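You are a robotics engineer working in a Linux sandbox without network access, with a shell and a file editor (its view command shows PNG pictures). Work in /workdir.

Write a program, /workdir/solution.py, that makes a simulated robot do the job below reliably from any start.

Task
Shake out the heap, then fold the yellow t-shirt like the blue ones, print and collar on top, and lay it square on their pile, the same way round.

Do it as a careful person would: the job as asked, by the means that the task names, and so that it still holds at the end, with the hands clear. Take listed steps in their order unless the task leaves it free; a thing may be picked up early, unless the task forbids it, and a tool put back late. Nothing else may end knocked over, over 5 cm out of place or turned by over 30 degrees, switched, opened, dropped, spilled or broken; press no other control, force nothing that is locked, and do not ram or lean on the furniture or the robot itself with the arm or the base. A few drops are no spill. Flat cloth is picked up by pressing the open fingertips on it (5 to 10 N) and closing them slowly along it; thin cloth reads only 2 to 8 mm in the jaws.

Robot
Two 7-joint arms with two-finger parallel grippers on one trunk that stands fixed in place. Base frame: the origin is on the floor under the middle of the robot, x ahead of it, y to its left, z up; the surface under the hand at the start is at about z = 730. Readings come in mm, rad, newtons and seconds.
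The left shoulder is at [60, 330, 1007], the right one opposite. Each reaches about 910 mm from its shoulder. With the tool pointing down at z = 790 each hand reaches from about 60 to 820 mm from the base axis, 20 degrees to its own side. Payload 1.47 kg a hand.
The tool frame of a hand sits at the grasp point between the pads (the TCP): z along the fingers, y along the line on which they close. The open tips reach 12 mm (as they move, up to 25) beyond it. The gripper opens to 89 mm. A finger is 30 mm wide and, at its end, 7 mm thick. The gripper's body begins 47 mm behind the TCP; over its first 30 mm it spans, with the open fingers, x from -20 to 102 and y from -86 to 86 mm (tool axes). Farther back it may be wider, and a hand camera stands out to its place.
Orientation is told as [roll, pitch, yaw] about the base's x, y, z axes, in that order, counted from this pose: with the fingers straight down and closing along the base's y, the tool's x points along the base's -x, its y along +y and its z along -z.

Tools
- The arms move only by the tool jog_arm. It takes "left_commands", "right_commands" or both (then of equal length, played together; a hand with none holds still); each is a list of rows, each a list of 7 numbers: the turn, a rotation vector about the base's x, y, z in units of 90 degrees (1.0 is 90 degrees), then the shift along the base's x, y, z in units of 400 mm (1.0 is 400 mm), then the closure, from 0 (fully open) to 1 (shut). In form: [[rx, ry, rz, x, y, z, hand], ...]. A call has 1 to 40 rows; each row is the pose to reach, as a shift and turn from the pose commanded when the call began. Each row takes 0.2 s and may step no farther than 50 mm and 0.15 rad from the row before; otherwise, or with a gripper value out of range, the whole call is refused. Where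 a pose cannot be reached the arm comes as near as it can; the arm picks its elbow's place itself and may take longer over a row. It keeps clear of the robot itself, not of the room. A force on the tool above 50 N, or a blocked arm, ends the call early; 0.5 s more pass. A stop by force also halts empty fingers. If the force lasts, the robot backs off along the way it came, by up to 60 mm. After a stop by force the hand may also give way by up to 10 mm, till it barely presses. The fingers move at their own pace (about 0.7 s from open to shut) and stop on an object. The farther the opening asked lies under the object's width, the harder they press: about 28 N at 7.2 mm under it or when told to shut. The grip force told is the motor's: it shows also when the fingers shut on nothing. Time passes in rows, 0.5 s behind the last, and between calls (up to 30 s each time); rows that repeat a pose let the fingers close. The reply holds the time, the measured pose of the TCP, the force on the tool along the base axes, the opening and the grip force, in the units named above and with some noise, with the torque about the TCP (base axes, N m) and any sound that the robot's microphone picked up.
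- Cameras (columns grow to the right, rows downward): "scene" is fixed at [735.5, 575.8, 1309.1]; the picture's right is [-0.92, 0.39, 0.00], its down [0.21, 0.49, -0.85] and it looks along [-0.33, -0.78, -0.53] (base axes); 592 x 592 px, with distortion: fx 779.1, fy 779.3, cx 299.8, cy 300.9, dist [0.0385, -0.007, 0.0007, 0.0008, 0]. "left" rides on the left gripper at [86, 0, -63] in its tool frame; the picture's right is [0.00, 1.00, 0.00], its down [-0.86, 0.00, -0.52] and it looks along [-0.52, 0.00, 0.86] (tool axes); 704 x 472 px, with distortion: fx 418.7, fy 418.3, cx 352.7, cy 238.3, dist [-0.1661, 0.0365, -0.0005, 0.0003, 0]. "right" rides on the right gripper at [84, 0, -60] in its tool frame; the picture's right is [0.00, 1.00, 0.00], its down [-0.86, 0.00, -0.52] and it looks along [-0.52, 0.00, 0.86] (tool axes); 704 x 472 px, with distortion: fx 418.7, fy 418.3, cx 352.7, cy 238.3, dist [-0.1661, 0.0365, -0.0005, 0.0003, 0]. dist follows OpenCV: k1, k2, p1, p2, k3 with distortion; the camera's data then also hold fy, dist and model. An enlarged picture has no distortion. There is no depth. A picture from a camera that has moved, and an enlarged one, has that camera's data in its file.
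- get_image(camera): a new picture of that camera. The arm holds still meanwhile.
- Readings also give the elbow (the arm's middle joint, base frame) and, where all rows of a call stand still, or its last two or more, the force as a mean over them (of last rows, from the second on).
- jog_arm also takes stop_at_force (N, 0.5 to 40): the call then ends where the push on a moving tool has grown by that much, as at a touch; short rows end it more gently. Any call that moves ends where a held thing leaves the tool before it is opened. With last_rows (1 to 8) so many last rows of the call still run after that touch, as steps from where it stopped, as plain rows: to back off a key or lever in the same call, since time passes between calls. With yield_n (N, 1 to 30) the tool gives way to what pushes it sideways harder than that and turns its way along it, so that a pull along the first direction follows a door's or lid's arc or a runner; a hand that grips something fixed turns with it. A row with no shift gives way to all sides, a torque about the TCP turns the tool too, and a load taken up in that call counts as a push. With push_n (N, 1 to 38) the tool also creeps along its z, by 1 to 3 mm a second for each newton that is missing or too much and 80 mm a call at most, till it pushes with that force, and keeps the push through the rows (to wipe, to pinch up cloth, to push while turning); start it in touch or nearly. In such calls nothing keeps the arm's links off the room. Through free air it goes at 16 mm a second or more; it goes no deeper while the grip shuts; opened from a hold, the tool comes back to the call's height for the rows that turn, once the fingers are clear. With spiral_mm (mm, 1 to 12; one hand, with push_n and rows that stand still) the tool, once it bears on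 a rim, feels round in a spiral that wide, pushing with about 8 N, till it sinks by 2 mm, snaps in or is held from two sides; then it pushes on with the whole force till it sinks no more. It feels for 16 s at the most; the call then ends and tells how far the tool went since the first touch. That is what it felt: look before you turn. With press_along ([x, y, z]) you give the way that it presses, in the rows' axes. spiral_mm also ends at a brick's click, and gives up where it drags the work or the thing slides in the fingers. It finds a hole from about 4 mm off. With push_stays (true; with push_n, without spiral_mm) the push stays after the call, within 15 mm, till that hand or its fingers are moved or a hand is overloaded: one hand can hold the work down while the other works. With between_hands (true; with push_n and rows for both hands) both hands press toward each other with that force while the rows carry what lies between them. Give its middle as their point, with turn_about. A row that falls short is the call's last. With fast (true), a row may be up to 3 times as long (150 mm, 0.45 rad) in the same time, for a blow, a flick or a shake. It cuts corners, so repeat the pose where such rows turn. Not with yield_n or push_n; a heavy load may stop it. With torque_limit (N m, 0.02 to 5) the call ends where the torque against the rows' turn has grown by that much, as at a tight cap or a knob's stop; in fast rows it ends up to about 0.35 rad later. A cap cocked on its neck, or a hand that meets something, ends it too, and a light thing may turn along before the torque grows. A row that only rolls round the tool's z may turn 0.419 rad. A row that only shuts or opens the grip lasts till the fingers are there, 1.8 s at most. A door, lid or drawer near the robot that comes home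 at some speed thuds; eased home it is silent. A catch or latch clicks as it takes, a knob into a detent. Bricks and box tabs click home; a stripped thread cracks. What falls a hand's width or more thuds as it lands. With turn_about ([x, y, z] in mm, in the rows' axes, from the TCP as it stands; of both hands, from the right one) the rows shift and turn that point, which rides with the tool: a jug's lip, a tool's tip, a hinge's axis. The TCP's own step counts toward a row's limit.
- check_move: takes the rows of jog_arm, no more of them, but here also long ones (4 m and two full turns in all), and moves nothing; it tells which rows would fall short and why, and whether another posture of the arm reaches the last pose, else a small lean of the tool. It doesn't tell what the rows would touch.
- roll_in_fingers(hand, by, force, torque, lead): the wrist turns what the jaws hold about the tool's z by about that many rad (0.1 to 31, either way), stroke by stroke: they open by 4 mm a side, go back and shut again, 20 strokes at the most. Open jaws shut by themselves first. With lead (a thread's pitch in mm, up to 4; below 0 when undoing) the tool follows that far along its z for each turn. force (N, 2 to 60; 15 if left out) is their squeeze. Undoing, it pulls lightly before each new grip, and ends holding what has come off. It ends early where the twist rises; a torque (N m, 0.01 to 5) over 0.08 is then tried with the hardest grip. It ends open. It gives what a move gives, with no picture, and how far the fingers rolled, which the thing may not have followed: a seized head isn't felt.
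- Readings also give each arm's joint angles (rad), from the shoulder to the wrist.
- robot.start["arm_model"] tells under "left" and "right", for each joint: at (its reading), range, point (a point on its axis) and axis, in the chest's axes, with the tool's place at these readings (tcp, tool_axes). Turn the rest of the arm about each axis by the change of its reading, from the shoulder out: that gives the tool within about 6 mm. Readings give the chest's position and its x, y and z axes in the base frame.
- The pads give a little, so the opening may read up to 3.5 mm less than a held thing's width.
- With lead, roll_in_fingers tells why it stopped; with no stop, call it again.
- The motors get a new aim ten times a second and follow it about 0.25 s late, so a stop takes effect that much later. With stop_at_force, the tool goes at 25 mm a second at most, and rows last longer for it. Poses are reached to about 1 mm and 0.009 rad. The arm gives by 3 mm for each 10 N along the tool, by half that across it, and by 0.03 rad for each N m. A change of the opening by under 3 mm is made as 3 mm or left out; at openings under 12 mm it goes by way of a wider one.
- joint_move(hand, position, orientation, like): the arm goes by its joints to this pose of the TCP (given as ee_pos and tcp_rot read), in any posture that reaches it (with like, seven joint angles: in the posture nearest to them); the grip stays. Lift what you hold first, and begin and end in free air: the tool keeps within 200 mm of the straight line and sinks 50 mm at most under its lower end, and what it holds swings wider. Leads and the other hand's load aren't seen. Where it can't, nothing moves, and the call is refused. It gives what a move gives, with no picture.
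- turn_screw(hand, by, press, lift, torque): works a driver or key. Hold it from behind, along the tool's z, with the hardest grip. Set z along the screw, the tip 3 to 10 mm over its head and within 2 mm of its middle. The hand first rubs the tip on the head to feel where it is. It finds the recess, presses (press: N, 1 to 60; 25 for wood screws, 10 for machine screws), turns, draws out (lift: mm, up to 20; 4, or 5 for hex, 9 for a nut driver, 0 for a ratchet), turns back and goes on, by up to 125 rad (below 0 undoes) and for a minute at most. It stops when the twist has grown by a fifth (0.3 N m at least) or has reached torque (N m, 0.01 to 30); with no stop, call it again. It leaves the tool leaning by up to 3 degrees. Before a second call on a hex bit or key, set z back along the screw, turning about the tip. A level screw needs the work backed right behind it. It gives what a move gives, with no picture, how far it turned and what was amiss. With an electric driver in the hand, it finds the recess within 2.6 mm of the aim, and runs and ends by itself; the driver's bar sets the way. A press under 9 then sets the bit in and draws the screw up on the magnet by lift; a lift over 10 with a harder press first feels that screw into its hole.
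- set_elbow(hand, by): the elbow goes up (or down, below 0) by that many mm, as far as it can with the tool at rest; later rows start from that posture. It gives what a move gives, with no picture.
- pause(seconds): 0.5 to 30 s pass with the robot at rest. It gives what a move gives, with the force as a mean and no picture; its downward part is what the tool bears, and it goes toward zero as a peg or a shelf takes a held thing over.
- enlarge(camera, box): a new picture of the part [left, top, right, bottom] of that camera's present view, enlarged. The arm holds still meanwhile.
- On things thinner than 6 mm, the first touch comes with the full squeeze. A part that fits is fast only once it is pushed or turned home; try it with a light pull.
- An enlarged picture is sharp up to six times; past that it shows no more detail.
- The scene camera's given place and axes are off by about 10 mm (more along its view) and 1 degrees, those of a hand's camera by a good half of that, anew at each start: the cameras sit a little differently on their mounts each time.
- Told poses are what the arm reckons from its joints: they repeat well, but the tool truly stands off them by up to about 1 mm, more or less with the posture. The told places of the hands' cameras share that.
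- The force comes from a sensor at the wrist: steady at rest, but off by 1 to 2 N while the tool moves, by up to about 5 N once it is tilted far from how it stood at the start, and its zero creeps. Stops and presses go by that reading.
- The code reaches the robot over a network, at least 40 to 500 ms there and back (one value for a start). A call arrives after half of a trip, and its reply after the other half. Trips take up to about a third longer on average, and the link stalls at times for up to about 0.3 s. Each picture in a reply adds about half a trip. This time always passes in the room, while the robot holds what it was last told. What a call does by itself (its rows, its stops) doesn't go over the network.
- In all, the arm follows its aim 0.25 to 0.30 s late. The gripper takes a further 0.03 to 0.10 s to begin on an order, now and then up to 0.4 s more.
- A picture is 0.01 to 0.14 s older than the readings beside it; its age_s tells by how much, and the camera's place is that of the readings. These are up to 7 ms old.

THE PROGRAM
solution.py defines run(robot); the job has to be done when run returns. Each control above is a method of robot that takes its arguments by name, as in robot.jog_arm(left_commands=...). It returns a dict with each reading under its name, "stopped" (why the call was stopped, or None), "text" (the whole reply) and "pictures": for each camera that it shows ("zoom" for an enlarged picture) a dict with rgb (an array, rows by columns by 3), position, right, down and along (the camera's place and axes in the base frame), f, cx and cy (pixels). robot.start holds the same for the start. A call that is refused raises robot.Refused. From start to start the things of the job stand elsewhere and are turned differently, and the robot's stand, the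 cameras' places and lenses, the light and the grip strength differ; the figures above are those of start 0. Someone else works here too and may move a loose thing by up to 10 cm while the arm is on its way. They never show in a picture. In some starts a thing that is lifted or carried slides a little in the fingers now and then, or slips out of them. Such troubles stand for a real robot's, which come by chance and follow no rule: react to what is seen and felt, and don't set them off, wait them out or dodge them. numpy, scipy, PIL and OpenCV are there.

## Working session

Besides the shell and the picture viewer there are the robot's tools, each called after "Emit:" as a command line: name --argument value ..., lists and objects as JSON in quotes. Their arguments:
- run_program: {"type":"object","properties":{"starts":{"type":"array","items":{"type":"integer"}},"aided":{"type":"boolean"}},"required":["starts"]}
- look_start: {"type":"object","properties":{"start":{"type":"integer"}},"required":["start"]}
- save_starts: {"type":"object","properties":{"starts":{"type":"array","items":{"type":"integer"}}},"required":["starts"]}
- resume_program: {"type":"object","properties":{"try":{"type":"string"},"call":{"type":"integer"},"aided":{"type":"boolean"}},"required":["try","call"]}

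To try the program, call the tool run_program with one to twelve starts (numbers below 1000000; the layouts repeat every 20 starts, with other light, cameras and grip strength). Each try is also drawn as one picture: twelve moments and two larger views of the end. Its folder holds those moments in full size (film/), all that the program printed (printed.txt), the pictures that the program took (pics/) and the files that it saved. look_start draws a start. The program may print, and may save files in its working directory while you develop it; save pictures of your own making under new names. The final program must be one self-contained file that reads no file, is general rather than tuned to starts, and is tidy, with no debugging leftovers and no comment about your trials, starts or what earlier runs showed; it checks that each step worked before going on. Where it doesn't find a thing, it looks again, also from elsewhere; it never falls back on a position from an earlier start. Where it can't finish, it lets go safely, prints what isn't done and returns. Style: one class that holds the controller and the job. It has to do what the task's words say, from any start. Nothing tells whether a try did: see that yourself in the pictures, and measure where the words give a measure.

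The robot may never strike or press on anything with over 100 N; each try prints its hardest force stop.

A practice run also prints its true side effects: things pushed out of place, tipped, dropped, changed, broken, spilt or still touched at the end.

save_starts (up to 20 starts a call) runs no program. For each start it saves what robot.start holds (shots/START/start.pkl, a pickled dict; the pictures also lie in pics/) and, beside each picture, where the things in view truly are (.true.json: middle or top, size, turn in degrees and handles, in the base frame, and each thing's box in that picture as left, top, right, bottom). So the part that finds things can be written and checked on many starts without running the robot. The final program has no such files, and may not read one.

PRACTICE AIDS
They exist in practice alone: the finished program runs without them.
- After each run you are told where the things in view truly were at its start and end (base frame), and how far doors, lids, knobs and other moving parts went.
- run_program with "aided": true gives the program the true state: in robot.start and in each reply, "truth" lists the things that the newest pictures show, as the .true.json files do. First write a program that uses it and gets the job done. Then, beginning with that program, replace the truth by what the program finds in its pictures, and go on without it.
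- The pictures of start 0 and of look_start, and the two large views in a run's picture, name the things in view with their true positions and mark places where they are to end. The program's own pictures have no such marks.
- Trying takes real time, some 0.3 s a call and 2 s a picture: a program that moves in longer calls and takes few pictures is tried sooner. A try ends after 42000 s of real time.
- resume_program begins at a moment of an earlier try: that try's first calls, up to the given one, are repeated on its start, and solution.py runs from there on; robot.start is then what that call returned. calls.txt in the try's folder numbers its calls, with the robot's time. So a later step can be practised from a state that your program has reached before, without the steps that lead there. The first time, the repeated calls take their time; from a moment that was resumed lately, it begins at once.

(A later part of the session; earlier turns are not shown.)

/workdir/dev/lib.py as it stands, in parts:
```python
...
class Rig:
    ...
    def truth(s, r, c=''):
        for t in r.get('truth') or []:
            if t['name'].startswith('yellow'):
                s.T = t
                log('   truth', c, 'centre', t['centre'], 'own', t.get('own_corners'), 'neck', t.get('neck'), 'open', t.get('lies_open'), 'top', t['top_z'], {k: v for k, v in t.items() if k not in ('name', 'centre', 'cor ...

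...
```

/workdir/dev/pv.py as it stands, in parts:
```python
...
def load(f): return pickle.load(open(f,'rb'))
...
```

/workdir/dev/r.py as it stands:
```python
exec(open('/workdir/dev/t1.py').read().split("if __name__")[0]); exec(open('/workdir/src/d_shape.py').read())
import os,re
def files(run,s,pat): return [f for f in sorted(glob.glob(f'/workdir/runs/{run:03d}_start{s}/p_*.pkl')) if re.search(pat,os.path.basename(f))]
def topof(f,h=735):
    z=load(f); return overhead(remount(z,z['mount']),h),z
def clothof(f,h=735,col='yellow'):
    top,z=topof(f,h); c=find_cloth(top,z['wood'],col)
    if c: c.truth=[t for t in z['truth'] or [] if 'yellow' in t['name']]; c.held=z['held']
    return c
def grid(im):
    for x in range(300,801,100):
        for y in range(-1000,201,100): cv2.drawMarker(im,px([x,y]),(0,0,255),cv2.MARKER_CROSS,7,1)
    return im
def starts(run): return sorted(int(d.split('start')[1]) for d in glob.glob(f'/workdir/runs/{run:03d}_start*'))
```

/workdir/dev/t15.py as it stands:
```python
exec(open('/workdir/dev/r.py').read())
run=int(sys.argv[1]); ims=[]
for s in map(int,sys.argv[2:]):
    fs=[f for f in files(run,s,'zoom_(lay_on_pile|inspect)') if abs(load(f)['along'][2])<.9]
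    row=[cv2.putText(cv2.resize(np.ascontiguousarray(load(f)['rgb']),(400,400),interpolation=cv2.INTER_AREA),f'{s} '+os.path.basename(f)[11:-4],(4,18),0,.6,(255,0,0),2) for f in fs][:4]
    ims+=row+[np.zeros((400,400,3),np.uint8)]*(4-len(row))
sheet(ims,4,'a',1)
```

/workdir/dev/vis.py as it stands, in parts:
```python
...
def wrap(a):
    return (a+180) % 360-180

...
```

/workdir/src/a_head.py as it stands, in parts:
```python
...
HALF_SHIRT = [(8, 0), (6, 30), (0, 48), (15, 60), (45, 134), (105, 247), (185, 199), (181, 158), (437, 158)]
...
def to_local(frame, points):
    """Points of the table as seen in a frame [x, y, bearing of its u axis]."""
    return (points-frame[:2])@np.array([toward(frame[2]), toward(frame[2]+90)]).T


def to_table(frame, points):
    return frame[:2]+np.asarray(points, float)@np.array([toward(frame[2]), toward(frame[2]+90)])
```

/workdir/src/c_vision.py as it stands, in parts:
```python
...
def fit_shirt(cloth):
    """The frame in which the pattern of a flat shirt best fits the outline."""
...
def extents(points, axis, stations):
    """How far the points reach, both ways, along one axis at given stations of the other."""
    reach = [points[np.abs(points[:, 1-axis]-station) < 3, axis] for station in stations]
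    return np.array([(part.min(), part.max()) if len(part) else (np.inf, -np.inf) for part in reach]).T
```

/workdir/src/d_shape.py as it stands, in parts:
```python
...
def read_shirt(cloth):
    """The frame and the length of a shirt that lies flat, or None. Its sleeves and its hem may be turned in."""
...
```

View /workdir/v/b.png

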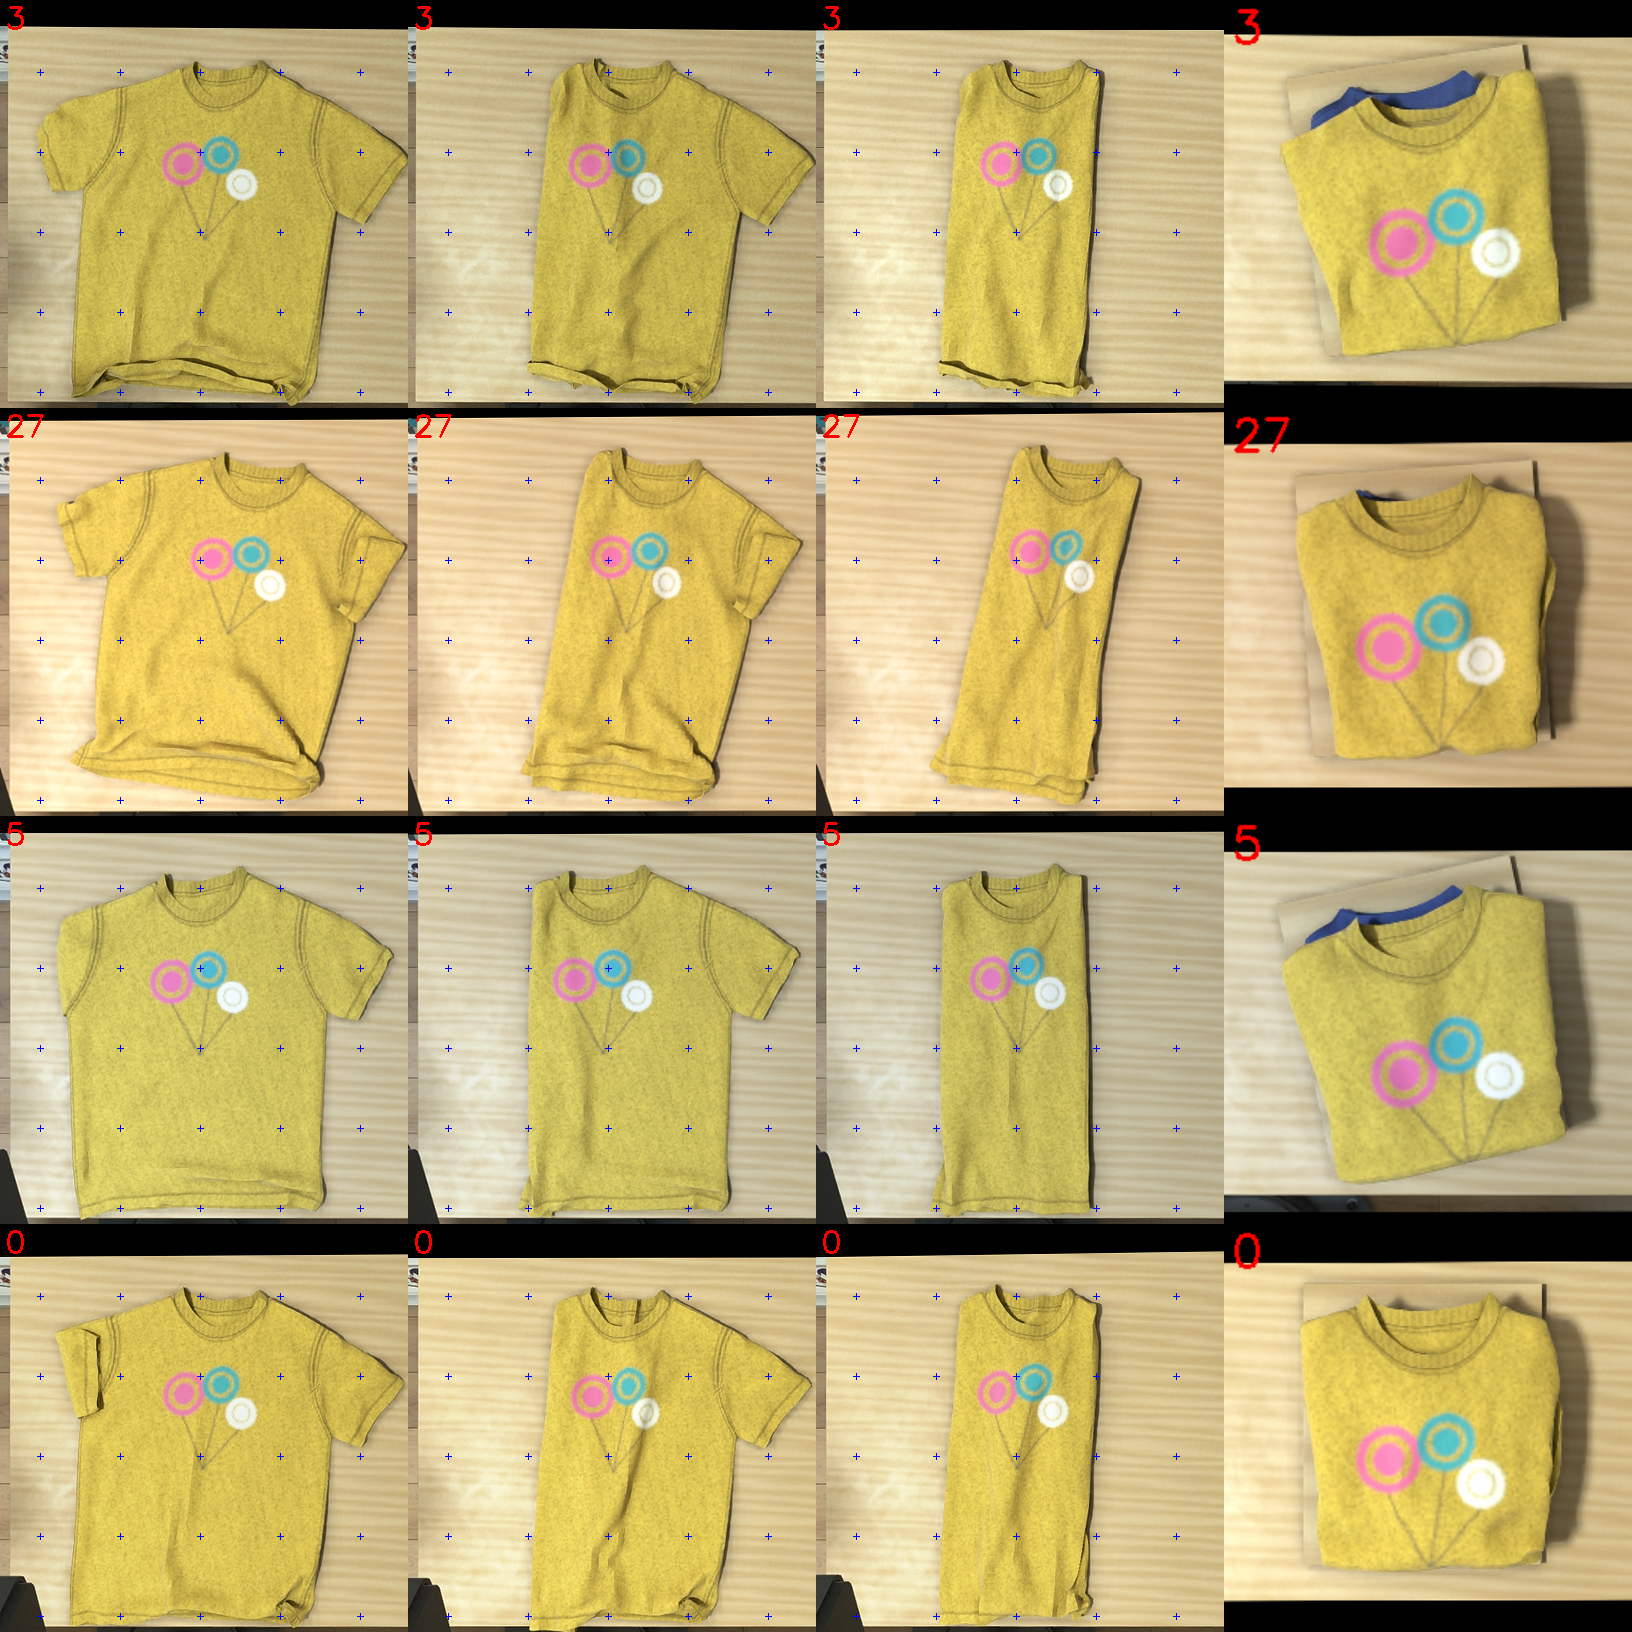

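View /workdir/v/a.png

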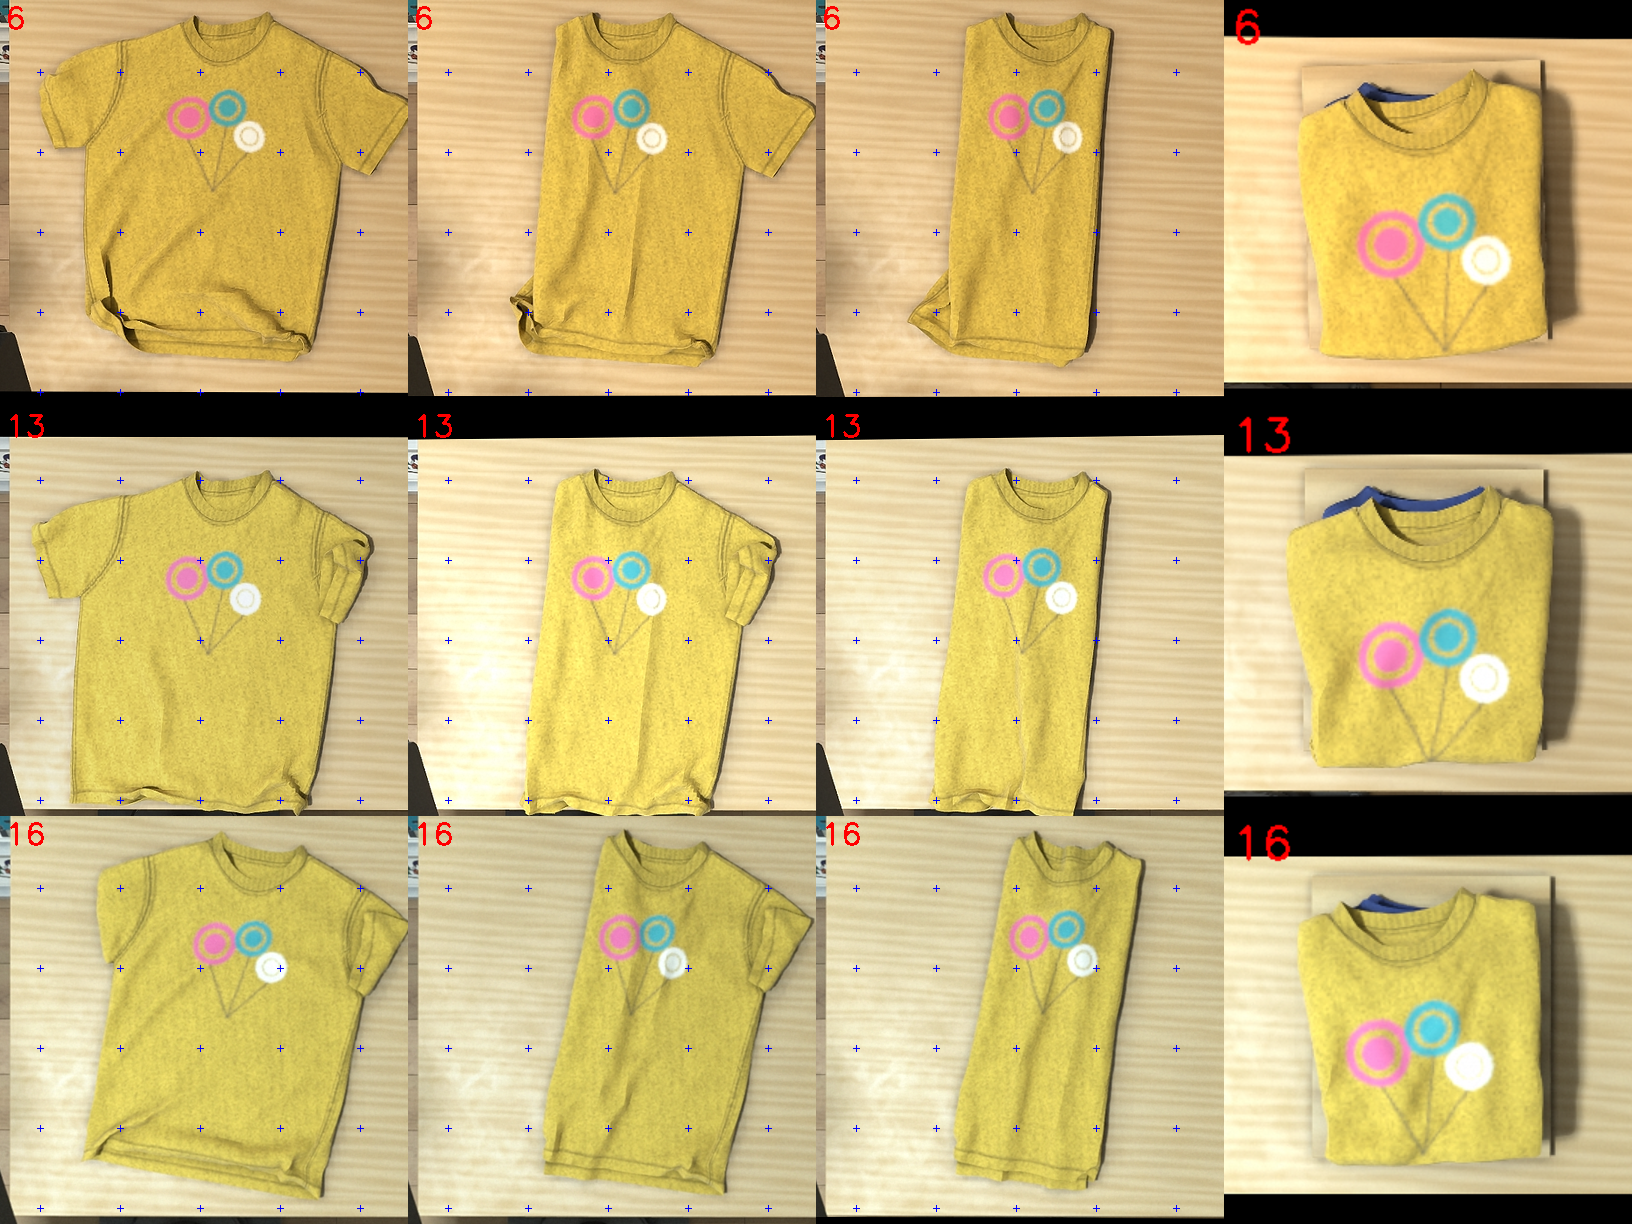

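```bash
cd /workdir/dev; cat > t17.py <<'E'
exec(open('/workdir/dev/r.py').read())
run=int(sys.argv[1])
for s in starts(run):
    fs=[f for f in files(run,s,'zoom_inspect') if abs(load(f)['along'][2])>.9]
    for f in fs:
        z=load(f); print(s,os.path.basename(f))
        for t in z['truth'] or []:
            print('    ',{k:v for k,v in t.items() if k not in ('box','handles')})
E
python3 t17.py 15 | cut -c1-700 | head -70; python3 t15.py 15 3 5 0 13
```

```text
0 p_056_zoom_inspect.pkl
     {'name': 'yellow t-shirt', 'centre': [435.0, -335.0, 798.0], 'corners': [[337.0, -247.0, 792.0], [340.0, -429.0, 791.0], [540.0, -434.0, 788.0], [535.0, -229.0, 795.0]], 'top_z': 820.0, 'own_corners': [[529.0, -278.0, 791.0], [493.0, -421.0, 790.0], [486.0, -313.0, 805.0], [481.0, -337.0, 793.0]], 'lies_open': 0.3, 'neck': [549.0, -335.0, 784.0]}
     {'name': 'folded blue t-shirt', 'centre': [450.0, -335.0, 772.0], 'size': [189.0, 229.0, 21.0], 'yaw': -89.0, 'tilt': 0, 'foot_top_z': [761.0, 782.0]}
3 p_045_zoom_inspect.pkl
     {'name': 'yellow t-shirt', 'centre': [435.0, -352.0, 799.0], 'corners': [[325.0, -278.0, 793.0], [354.0, -455.0, 800.0], [556.0, -429.0, 808.0], [495.0, -222.0, 793.0]], 'top_z': 823.0, 'own_corners': [[493.0, -290.0, 812.0], [516.0, -414.0, 795.0], [491.0, -326.0, 814.0], [490.0, -301.0, 813.0]], 'lies_open': 0.28, 'neck': [531.0, -354.0, 784.0]}
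     {'name': 'folded blue t-shirt', 'centre': [450.0, -347.0, 772.0], 'size': [189.0, 229.0, 21.0], 'yaw': -80.0, 'tilt': 0, 'foot_top_z': [761.0, 782.0]}
3 p_048_zoom_inspect.pkl
     {'name': 'yellow t-shirt', 'centre': [435.0, -352.0, 795.0], 'corners': [[320.0, -279.0, 788.0], [353.0, -456.0, 795.0], [556.0, -430.0, 803.0], [493.0, -221.0, 789.0]], 'top_z': 815.0, 'own_corners': [[494.0, -291.0, 805.0], [516.0, -417.0, 789.0], [492.0, -325.0, 807.0], [492.0, -302.0, 806.0]], 'lies_open': 0.29, 'neck': [533.0, -352.0, 784.0]}
     {'name': 'folded blue t-shirt', 'centre': [450.0, -347.0, 772.0], 'size': [189.0, 229.0, 21.0], 'yaw': -80.0, 'tilt': 0, 'foot_top_z': [761.0, 782.0]}
3 p_061_zoom_inspect.pkl
     {'name': 'yellow t-shirt', 'centre': [522.0, -16.0, 763.0], 'corners': [[440.0, 37.0, 741.0], [422.0, -51.0, 791.0], [641.0, -52.0, 736.0], [616.0, 48.0, 758.0]], 'top_z': 807.0, 'own_corners': [[591.0, 32.0, 738.0], [601.0, -60.0, 731.0], [578.0, 22.0, 780.0], [507.0, -29.0, 731.0]], 'lies_open': 0.18, 'neck': [626.0, 1.0, 758.0]}
5 p_048_zoom_inspect.pkl
     {'name': 'yellow t-shirt', 'centre': [428.0, -350.0, 795.0], 'corners': [[317.0, -274.0, 804.0], [354.0, -462.0, 798.0], [546.0, -443.0, 792.0], [492.0, -227.0, 799.0]], 'top_z': 816.0, 'own_corners': [[506.0, -256.0, 791.0], [531.0, -367.0, 790.0], [483.0, -330.0, 794.0], [461.0, -326.0, 789.0]], 'lies_open': 0.3, 'neck': [532.0, -335.0, 784.0]}
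     {'name': 'folded blue t-shirt', 'centre': [447.0, -348.0, 772.0], 'size': [189.0, 229.0, 21.0], 'yaw': -77.0, 'tilt': 0, 'foot_top_z': [761.0, 782.0]}
5 p_051_zoom_inspect.pkl
     {'name': 'yellow t-shirt', 'centre': [428.0, -350.0, 793.0], 'corners': [[314.0, -277.0, 799.0], [352.0, -463.0, 792.0], [547.0, -443.0, 791.0], [493.0, -226.0, 801.0]], 'top_z': 811.0, 'own_corners': [[506.0, -255.0, 792.0], [531.0, -367.0, 789.0], [483.0, -328.0, 793.0], [461.0, -328.0, 789.0]], 'lies_open': 0.31, 'neck': [534.0, -334.0, 784.0]}
     {'name': 'folded blue t-shirt', 'centre': [447.0, -347.0, 772.0], 'size': [189.0, 229.0, 21.0], 'yaw': -77.0, 'tilt': 0, 'foot_top_z': [761.0, 782.0]}
6 p_043_zoom_inspect.pkl
     {'name': 'yellow t-shirt', 'centre': [429.0, -340.0, 796.0], 'corners': [[330.0, -255.0, 803.0], [346.0, -442.0, 796.0], [542.0, -437.0, 782.0], [522.0, -239.0, 793.0]], 'top_z': 817.0, 'own_corners': [[503.0, -246.0, 777.0], [525.0, -373.0, 792.0], [479.0, -311.0, 803.0], [471.0, -346.0, 799.0]], 'lies_open': 0.29, 'neck': [537.0, -333.0, 784.0]}
     {'name': 'folded blue t-shirt', 'centre': [447.0, -345.0, 772.0], 'size': [189.0, 229.0, 21.0], 'yaw': -87.0, 'tilt': 0, 'foot_top_z': [761.0, 782.0]}
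6 p_046_zoom_inspect.pkl
     {'name': 'yellow t-shirt', 'centre': [429.0, -340.0, 794.0], 'corners': [[321.0, -261.0, 791.0], [345.0, -443.0, 793.0], [542.0, -438.0, 783.0], [524.0, -238.0, 794.0]], 'top_z': 812.0, 'own_corners': [[506.0, -243.0, 777.0], [526.0, -374.0, 792.0], [479.0, -311.0, 797.0], [471.0, -348.0, 798.0]], 'lies_open': 0.3, 'neck': [539.0, -334.0, 784.0]}
     {'name': 'folded blue t-shirt', 'centre': [447.0, -345.0, 772.0], 'size': [189.0, 229.0, 21.0], 'yaw': -87.0, 'tilt': 0, 'foot_top_z': [761.0, 782.0]}
13 p_045_zoom_inspect.pkl
     {'name': 'yellow t-shirt', 'centre': [429.0, -336.0, 796.0], 'corners': [[326.0, -251.0, 796.0], [329.0, -430.0, 793.0], [536.0, -439.0, 791.0], [517.0, -226.0, 789.0]], 'top_z': 819.0, 'own_corners': [[515.0, -257.0, 786.0], [516.0, -383.0, 789.0], [483.0, -356.0, 794.0], [484.0, -327.0, 798.0]], 'lies_open': 0.3, 'neck': [535.0, -343.0, 784.0]}
     {'name': 'folded blue t-shirt', 'centre': [449.0, -342.0, 772.0], 'size': [189.0, 229.0, 21.0], 'yaw': -89.0, 'tilt': 0, 'foot_top_z': [761.0, 782.0]}
13 p_048_zoom_inspect.pkl
     {'name': 'yellow t-shirt', 'centre': [429.0, -337.0, 794.0], 'corners': [[325.0, -250.0, 794.0], [330.0, -432.0, 791.0], [532.0, -445.0, 785.0], [517.0, -226.0, 790.0]], 'top_z': 814.0, 'own_corners': [[515.0, -257.0, 786.0], [517.0, -384.0, 787.0], [484.0, -356.0, 793.0], [483.0, -327.0, 797.0]], 'lies_open': 0.3, 'neck': [534.0, -343.0, 784.0]}
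     {'name': 'folded blue t-shirt', 'centre': [449.0, -342.0, 772.0], 'size': [189.0, 229.0, 21.0], 'yaw': -89.0, 'tilt': 0, 'foot_top_z': [761.0, 782.0]}
16 p_051_zoom_inspect.pkl
     {'name': 'yellow t-shirt', 'centre': [433.0, -363.0, 797.0], 'corners': [[331.0, -285.0, 799.0], [337.0, -458.0, 796.0], [546.0, -452.0, 794.0], [529.0, -258.0, 797.0]], 'top_z': 821.0, 'own_corners': [[524.0, -310.0, 787.0], [515.0, -427.0, 789.0], [480.0, -389.0, 797.0], [472.0, -372.0, 797.0]], 'lies_open': 0.28, 'neck': [540.0, -344.0, 784.0]}
     {'name': 'folded blue t-shirt', 'centre': [448.0, -365.0, 772.0], 'size': [189.0, 229.0, 21.0], 'yaw': -88.0, 'tilt': 0, 'foot_top_z': [761.0, 782.0]}
27 p_046_zoom_inspect.pkl
     {'name': 'yellow t-shirt', 'centre': [435.0, -371.0, 797.0], 'corners': [[333.0, -294.0, 798.0], [342.0, -460.0, 799.0], [542.0, -463.0, 784.0], [530.0, -263.0, 794.0]], 'top_z': 818.0, 'own_corners': [[519.0, -303.0, 788.0], [522.0, -447.0, 788.0], [491.0, -332.0, 802.0], [488.0, -390.0, 791.0]], 'lies_open': 0.29, 'neck': [544.0, -357.0, 784.0]}
     {'name': 'folded blue t-shirt', 'centre': [449.0, -370.0, 772.0], 'size': [189.0, 229.0, 21.0], 'yaw': -85.0, 'tilt': 0, 'foot_top_z': [761.0, 782.0]}
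27 p_049_zoom_inspect.pkl
     {'name': 'yellow t-shirt', 'centre': [435.0, -370.0, 795.0], 'corners': [[333.0, -293.0, 794.0], [342.0, -461.0, 795.0], [543.0, -463.0, 785.0], [531.0, -262.0, 793.0]], 'top_z': 814.0, 'own_corners': [[519.0, -303.0, 784.0], [522.0, -446.0, 788.0], [492.0, -332.0, 799.0], [490.0, -389.0, 791.0]], 'lies_open': 0.29, 'neck': [544.0, -356.0, 784.0]}
     {'name': 'folded blue t-shirt', 'centre': [449.0, -370.0, 772.0], 'size': [189.0, 229.0, 21.0], 'yaw': -85.0, 'tilt': 0, 'foot_top_z': [761.0, 782.0]}
27 p_062_zoom_inspect.pkl
     {'name': 'yellow t-shirt', 'centre': [501.0, -26.0, 759.0], 'corners': [[393.0, -22.0, 751.0], [460.0, -137.0, 750.0], [619.0, -55.0, 731.0], [585.0, 48.0, 731.0]], 'top_z': 817.0, 'own_corners': [[478.0, -80.0, 731.0], [494.0, -137.0, 743.0], [552.0, 9.0, 755.0], [569.0, -26.0, 763.0]], 'lies_open': 0.21, 'neck': [607.0, -7.0, 740.0]}
```

View /workdir/v/a.png

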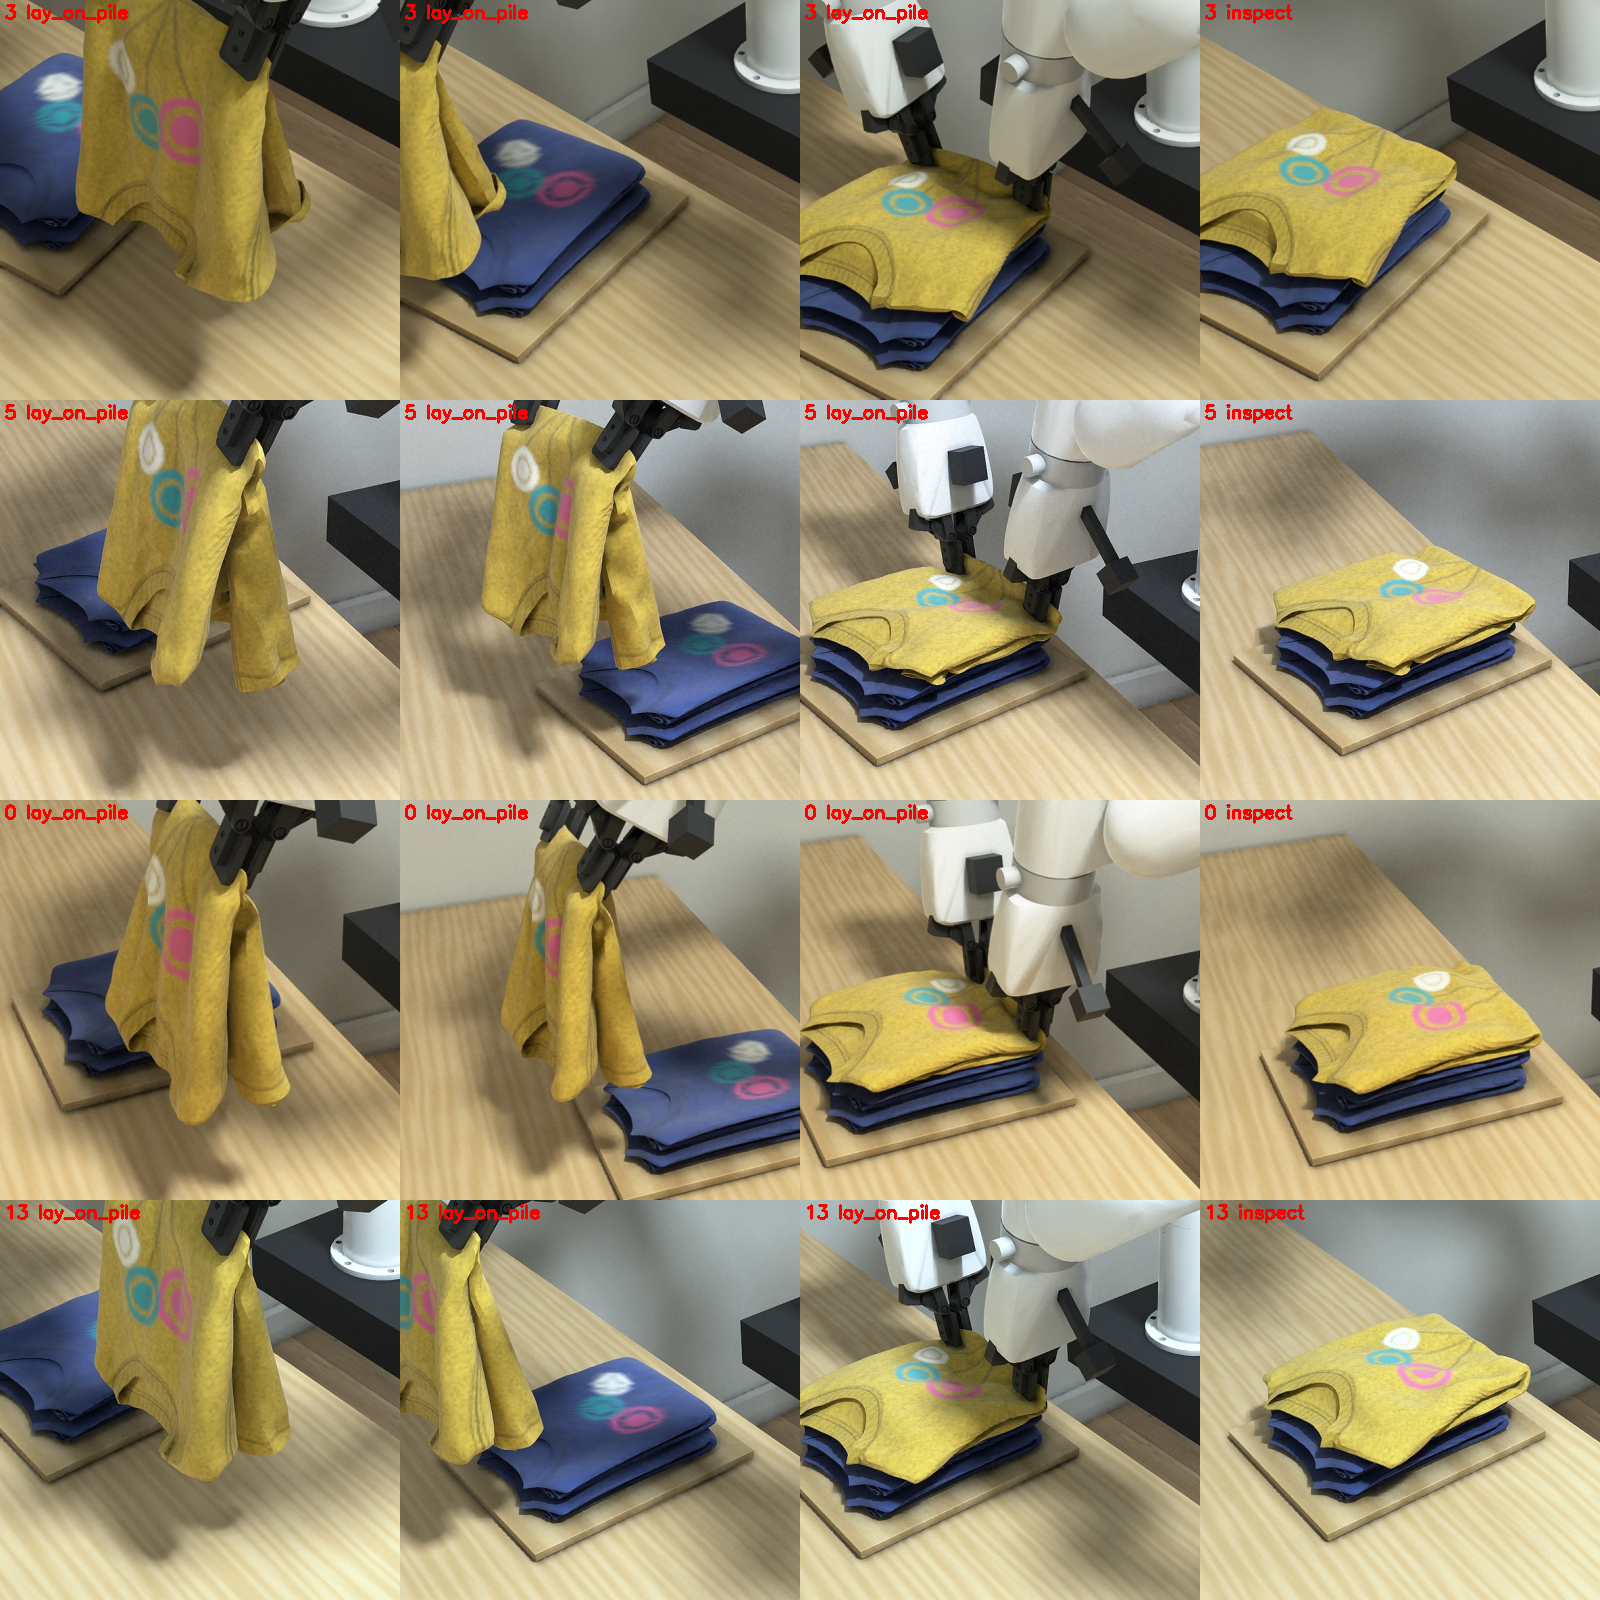

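```bash
cd /workdir/dev; cat > t18.py <<'E'
exec(open('/workdir/dev/r.py').read())
from multiprocessing import Pool
def one(a):
    run,s=a; out=[]
    for k,f in enumerate(files(run,s,'zoom_lay_flat')):
        c=clothof(f)
        if c.area<90000 or len(c.printed)<60: continue
        frame=fit_shirt(c); local=to_local(frame,c.edge)
        across=np.array([-115,-85,-25,0,25,85,115]); tops,_=extents(local,0,across)
        sh=np.abs(tops-np.interp(np.abs(across),*np.array(HALF_SHIRT[:6]).T[::-1]))
        _,hem=extents(local,0,np.arange(-100,101,25)); low,high=extents(local,1,np.arange(220,371,30)); sl=np.abs(extents(local,1,[130]))
        out.append(f"{run} {s:2d} #{k:2d} A{c.area/1000:.0f} sh{sh.max():.0f} hem{hem.min():.0f}+{np.ptp(hem):.0f} sl{sl.min():.0f} w{(high-low).min():.0f}-{(high-low).max():.0f} out{np.abs(np.r_[low,high]).max():.0f} turn{wrap(frame[2]-180):.0f} hemat{to_table(frame,[437,0]).round()} {'OK' if read_shirt(c) else '--'} open{c.truth[0]['lies_open'] if c.truth else ''}")
    return out
np.seterr(all='ignore')
for o in Pool(2).map(one,[(int(r),s) for r in sys.argv[1:] for s in starts(int(r))]): print('\n'.join(o))
E
python3 t18.py 15; grep -n "pic\|SPREAD" ../runs/015_start0/log.txt | sed -n 8,22p | cut -c1-200
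```

```text
15  0 # 4 A94 sh193 hem344+32 sl89 w102-309 out167 turn65 hemat[ 419. -371.] -- open0.64
15  0 # 5 A105 sh15 hem351+28 sl153 w215-284 out165 turn-81 hemat[430.  52.] -- open0.71
15  0 # 7 A127 sh14 hem401+11 sl177 w302-312 out158 turn-2 hemat[313. -97.] OK open0.86
15  0 # 8 A133 sh16 hem420+14 sl178 w302-312 out157 turn-3 hemat[282. -92.] OK open0.9
15  1 # 2 A122 sh12 hem397+3 sl208 w283-296 out160 turn-9 hemat[ 324. -101.] -- open0.82
15  1 # 3 A131 sh20 hem401+30 sl213 w292-317 out160 turn-12 hemat[308. -87.] OK open0.89
15  1 # 4 A125 sh8 hem373+33 sl210 w287-315 out160 turn-11 hemat[231. -83.] OK open0.88
15  1 # 6 A110 sh12 hem360+28 sl164 w250-289 out145 turn-3 hemat[ 318. -107.] -- open0.75
15  1 # 7 A116 sh7 hem387+21 sl172 w275-302 out177 turn-1 hemat[ 296. -123.] -- open0.78
15  1 # 8 A124 sh24 hem419+16 sl179 w293-312 out158 turn-7 hemat[319. -87.] -- open0.84
15  1 #10 A99 sh131 hem350+64 sl86 w219-318 out166 turn174 hemat[ 729. -180.] -- open0.67
15  3 # 2 A132 sh11 hem409+3 sl223 w287-314 out159 turn-5 hemat[319. -96.] OK open0.88
15  3 # 3 A136 sh11 hem419+7 sl221 w306-312 out159 turn-5 hemat[286. -91.] OK open0.92
15  4 # 2 A129 sh12 hem401+11 sl226 w296-309 out159 turn-2 hemat[315. -99.] OK open0.88
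15  4 # 3 A135 sh12 hem416+12 sl225 w301-311 out158 turn0 hemat[278. -98.] OK open0.92
15  4 # 7 A126 sh13 hem408+5 sl191 w300-309 out157 turn-7 hemat[314. -85.] OK open0.85
15  4 # 8 A128 sh14 hem418+10 sl191 w297-307 out157 turn-7 hemat[274. -78.] OK open0.88
15  4 #10 A123 sh12 hem400+7 sl189 w289-308 out157 turn-4 hemat[305. -94.] OK open0.83
15  4 #11 A129 sh12 hem412+17 sl189 w299-312 out158 turn-6 hemat[260. -88.] OK open0.88
15  5 # 2 A129 sh18 hem394+21 sl221 w299-312 out159 turn6 hemat[ 325. -100.] OK open0.87
15  5 # 3 A129 sh19 hem394+35 sl174 w305-321 out161 turn-0 hemat[299. -95.] OK open0.88
15  5 # 4 A135 sh19 hem430+7 sl175 w309-319 out161 turn-1 hemat[295. -93.] OK open0.92
15  6 # 2 A138 sh13 hem417+18 sl224 w292-317 out161 turn-4 hemat[ 344. -101.] OK open0.92
15  7 # 2 A127 sh7 hem397+6 sl224 w290-305 out158 turn-6 hemat[ 305. -102.] OK open0.87
15  7 # 3 A134 sh9 hem414+13 sl224 w299-307 out158 turn-7 hemat[275. -94.] OK open0.91
15  7 # 5 A92 sh88 hem256+189 sl117 w127-315 out192 turn-24 hemat[279. -80.] -- open0.64
15  7 # 9 A128 sh9 hem398+9 sl195 w302-311 out158 turn-3 hemat[311. -92.] OK open0.87
15  7 #10 A123 sh8 hem374+37 sl189 w287-309 out159 turn-7 hemat[232. -72.] OK open0.87
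15  7 #11 A129 sh10 hem421+10 sl162 w301-311 out158 turn-11 hemat[279. -87.] -- open0.89
15 12 # 6 A110 sh285 hem419+13 sl82 w258-281 out161 turn-6 hemat[339. -79.] -- open0.75
15 12 # 7 A118 sh44 hem426+11 sl150 w276-288 out163 turn-11 hemat[349. -70.] -- open0.8
15 12 # 8 A128 sh9 hem429+5 sl180 w295-301 out158 turn-7 hemat[337. -98.] -- open0.86
15 13 # 2 A126 sh11 hem402+8 sl185 w293-311 out160 turn-4 hemat[313. -93.] OK open0.84
15 13 # 3 A134 sh15 hem425+12 sl185 w305-320 out160 turn-5 hemat[285. -87.] OK open0.9
15 16 # 5 A137 sh14 hem435+2 sl188 w299-313 out161 turn-77 hemat[432.  13.] OK open0.93
15 16 # 6 A134 sh11 hem436+3 sl180 w301-309 out157 turn-10 hemat[ 335. -108.] OK open0.9
15 23 # 2 A119 sh8 hem394+9 sl182 w278-305 out159 turn-3 hemat[ 302. -103.] OK open0.81
15 23 # 3 A115 sh8 hem371+14 sl180 w271-306 out159 turn-4 hemat[222. -95.] OK open0.81
15 23 # 6 A127 sh11 hem404+4 sl188 w295-304 out160 turn-2 hemat[ 309. -102.] OK open0.86
15 23 # 7 A130 sh10 hem408+12 sl187 w299-304 out157 turn-4 hemat[266. -95.] OK open0.88
15 23 # 9 A124 sh9 hem399+11 sl186 w280-300 out156 turn-6 hemat[ 314. -100.] -- open0.84
15 23 #10 A121 sh7 hem393+5 sl188 w288-303 out158 turn-8 hemat[ 295. -103.] -- open0.82
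15 23 #11 A121 sh8 hem396+5 sl175 w287-307 out158 turn-6 hemat[ 301. -107.] OK open0.82
15 23 #12 A126 sh17 hem398+43 sl181 w291-307 out158 turn-10 hemat[254. -74.] -- open0.84
15 27 # 2 A110 sh9 hem374+24 sl172 w254-295 out170 turn-2 hemat[ 317. -113.] -- open0.74
15 27 # 3 A132 sh10 hem423+7 sl183 w279-310 out158 turn-10 hemat[ 304. -100.] OK open0.9
29:   pic 17 zoom lay_flat call 37 open 0.36
30:SPREAD False [483.0, -38.0, 730.0, 36.0, 0.0, 0.0] [339.0, -321.0, 730.0, 61.0, 0.0, 0.0]
39:   pic 19 zoom lay_flat call 46 open 0.59
40:SPREAD False [346.0, 4.0, 730.0, -64.0, 0.0, -0.0] [559.0, -57.0, 730.0, 33.0, 0.0, 0.0]
49:   pic 21 zoom lay_flat call 55 open 0.72
50:SPREAD True [336.0, -73.0, 730.0, -36.0, 0.0, -0.0] [339.0, -329.0, 730.0, 54.0, 0.0, 0.0]
55:   pic 22 scene front_faces_away call 60 open 0.14
60:   pic 24 zoom lay_flat call 65 open 0.64
61:SPREAD False [392.0, 22.0, 730.0, -21.0, 0.0, -0.0] [350.0, -250.0, 730.0, 23.0, 0.0, 0.0]
70:   pic 26 zoom lay_flat call 74 open 0.71
71:SPREAD False [696.0, -231.0, 741.0, -38.0, 38.0, -30.0] [344.0, -335.0, 730.0, 39.0, 0.0, 0.0]
80:   pic 28 zoom lay_flat call 83 open 0.7
81:SPREAD True [605.0, -61.0, 730.0, 49.0, 0.0, 0.0] [615.0, -342.0, 730.0, -40.0, 0.0, -0.0]
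86:   pic 29 scene front_faces_away call 88 open 0.16
91:   pic 31 zoom lay_flat call 93 open 0.86
```

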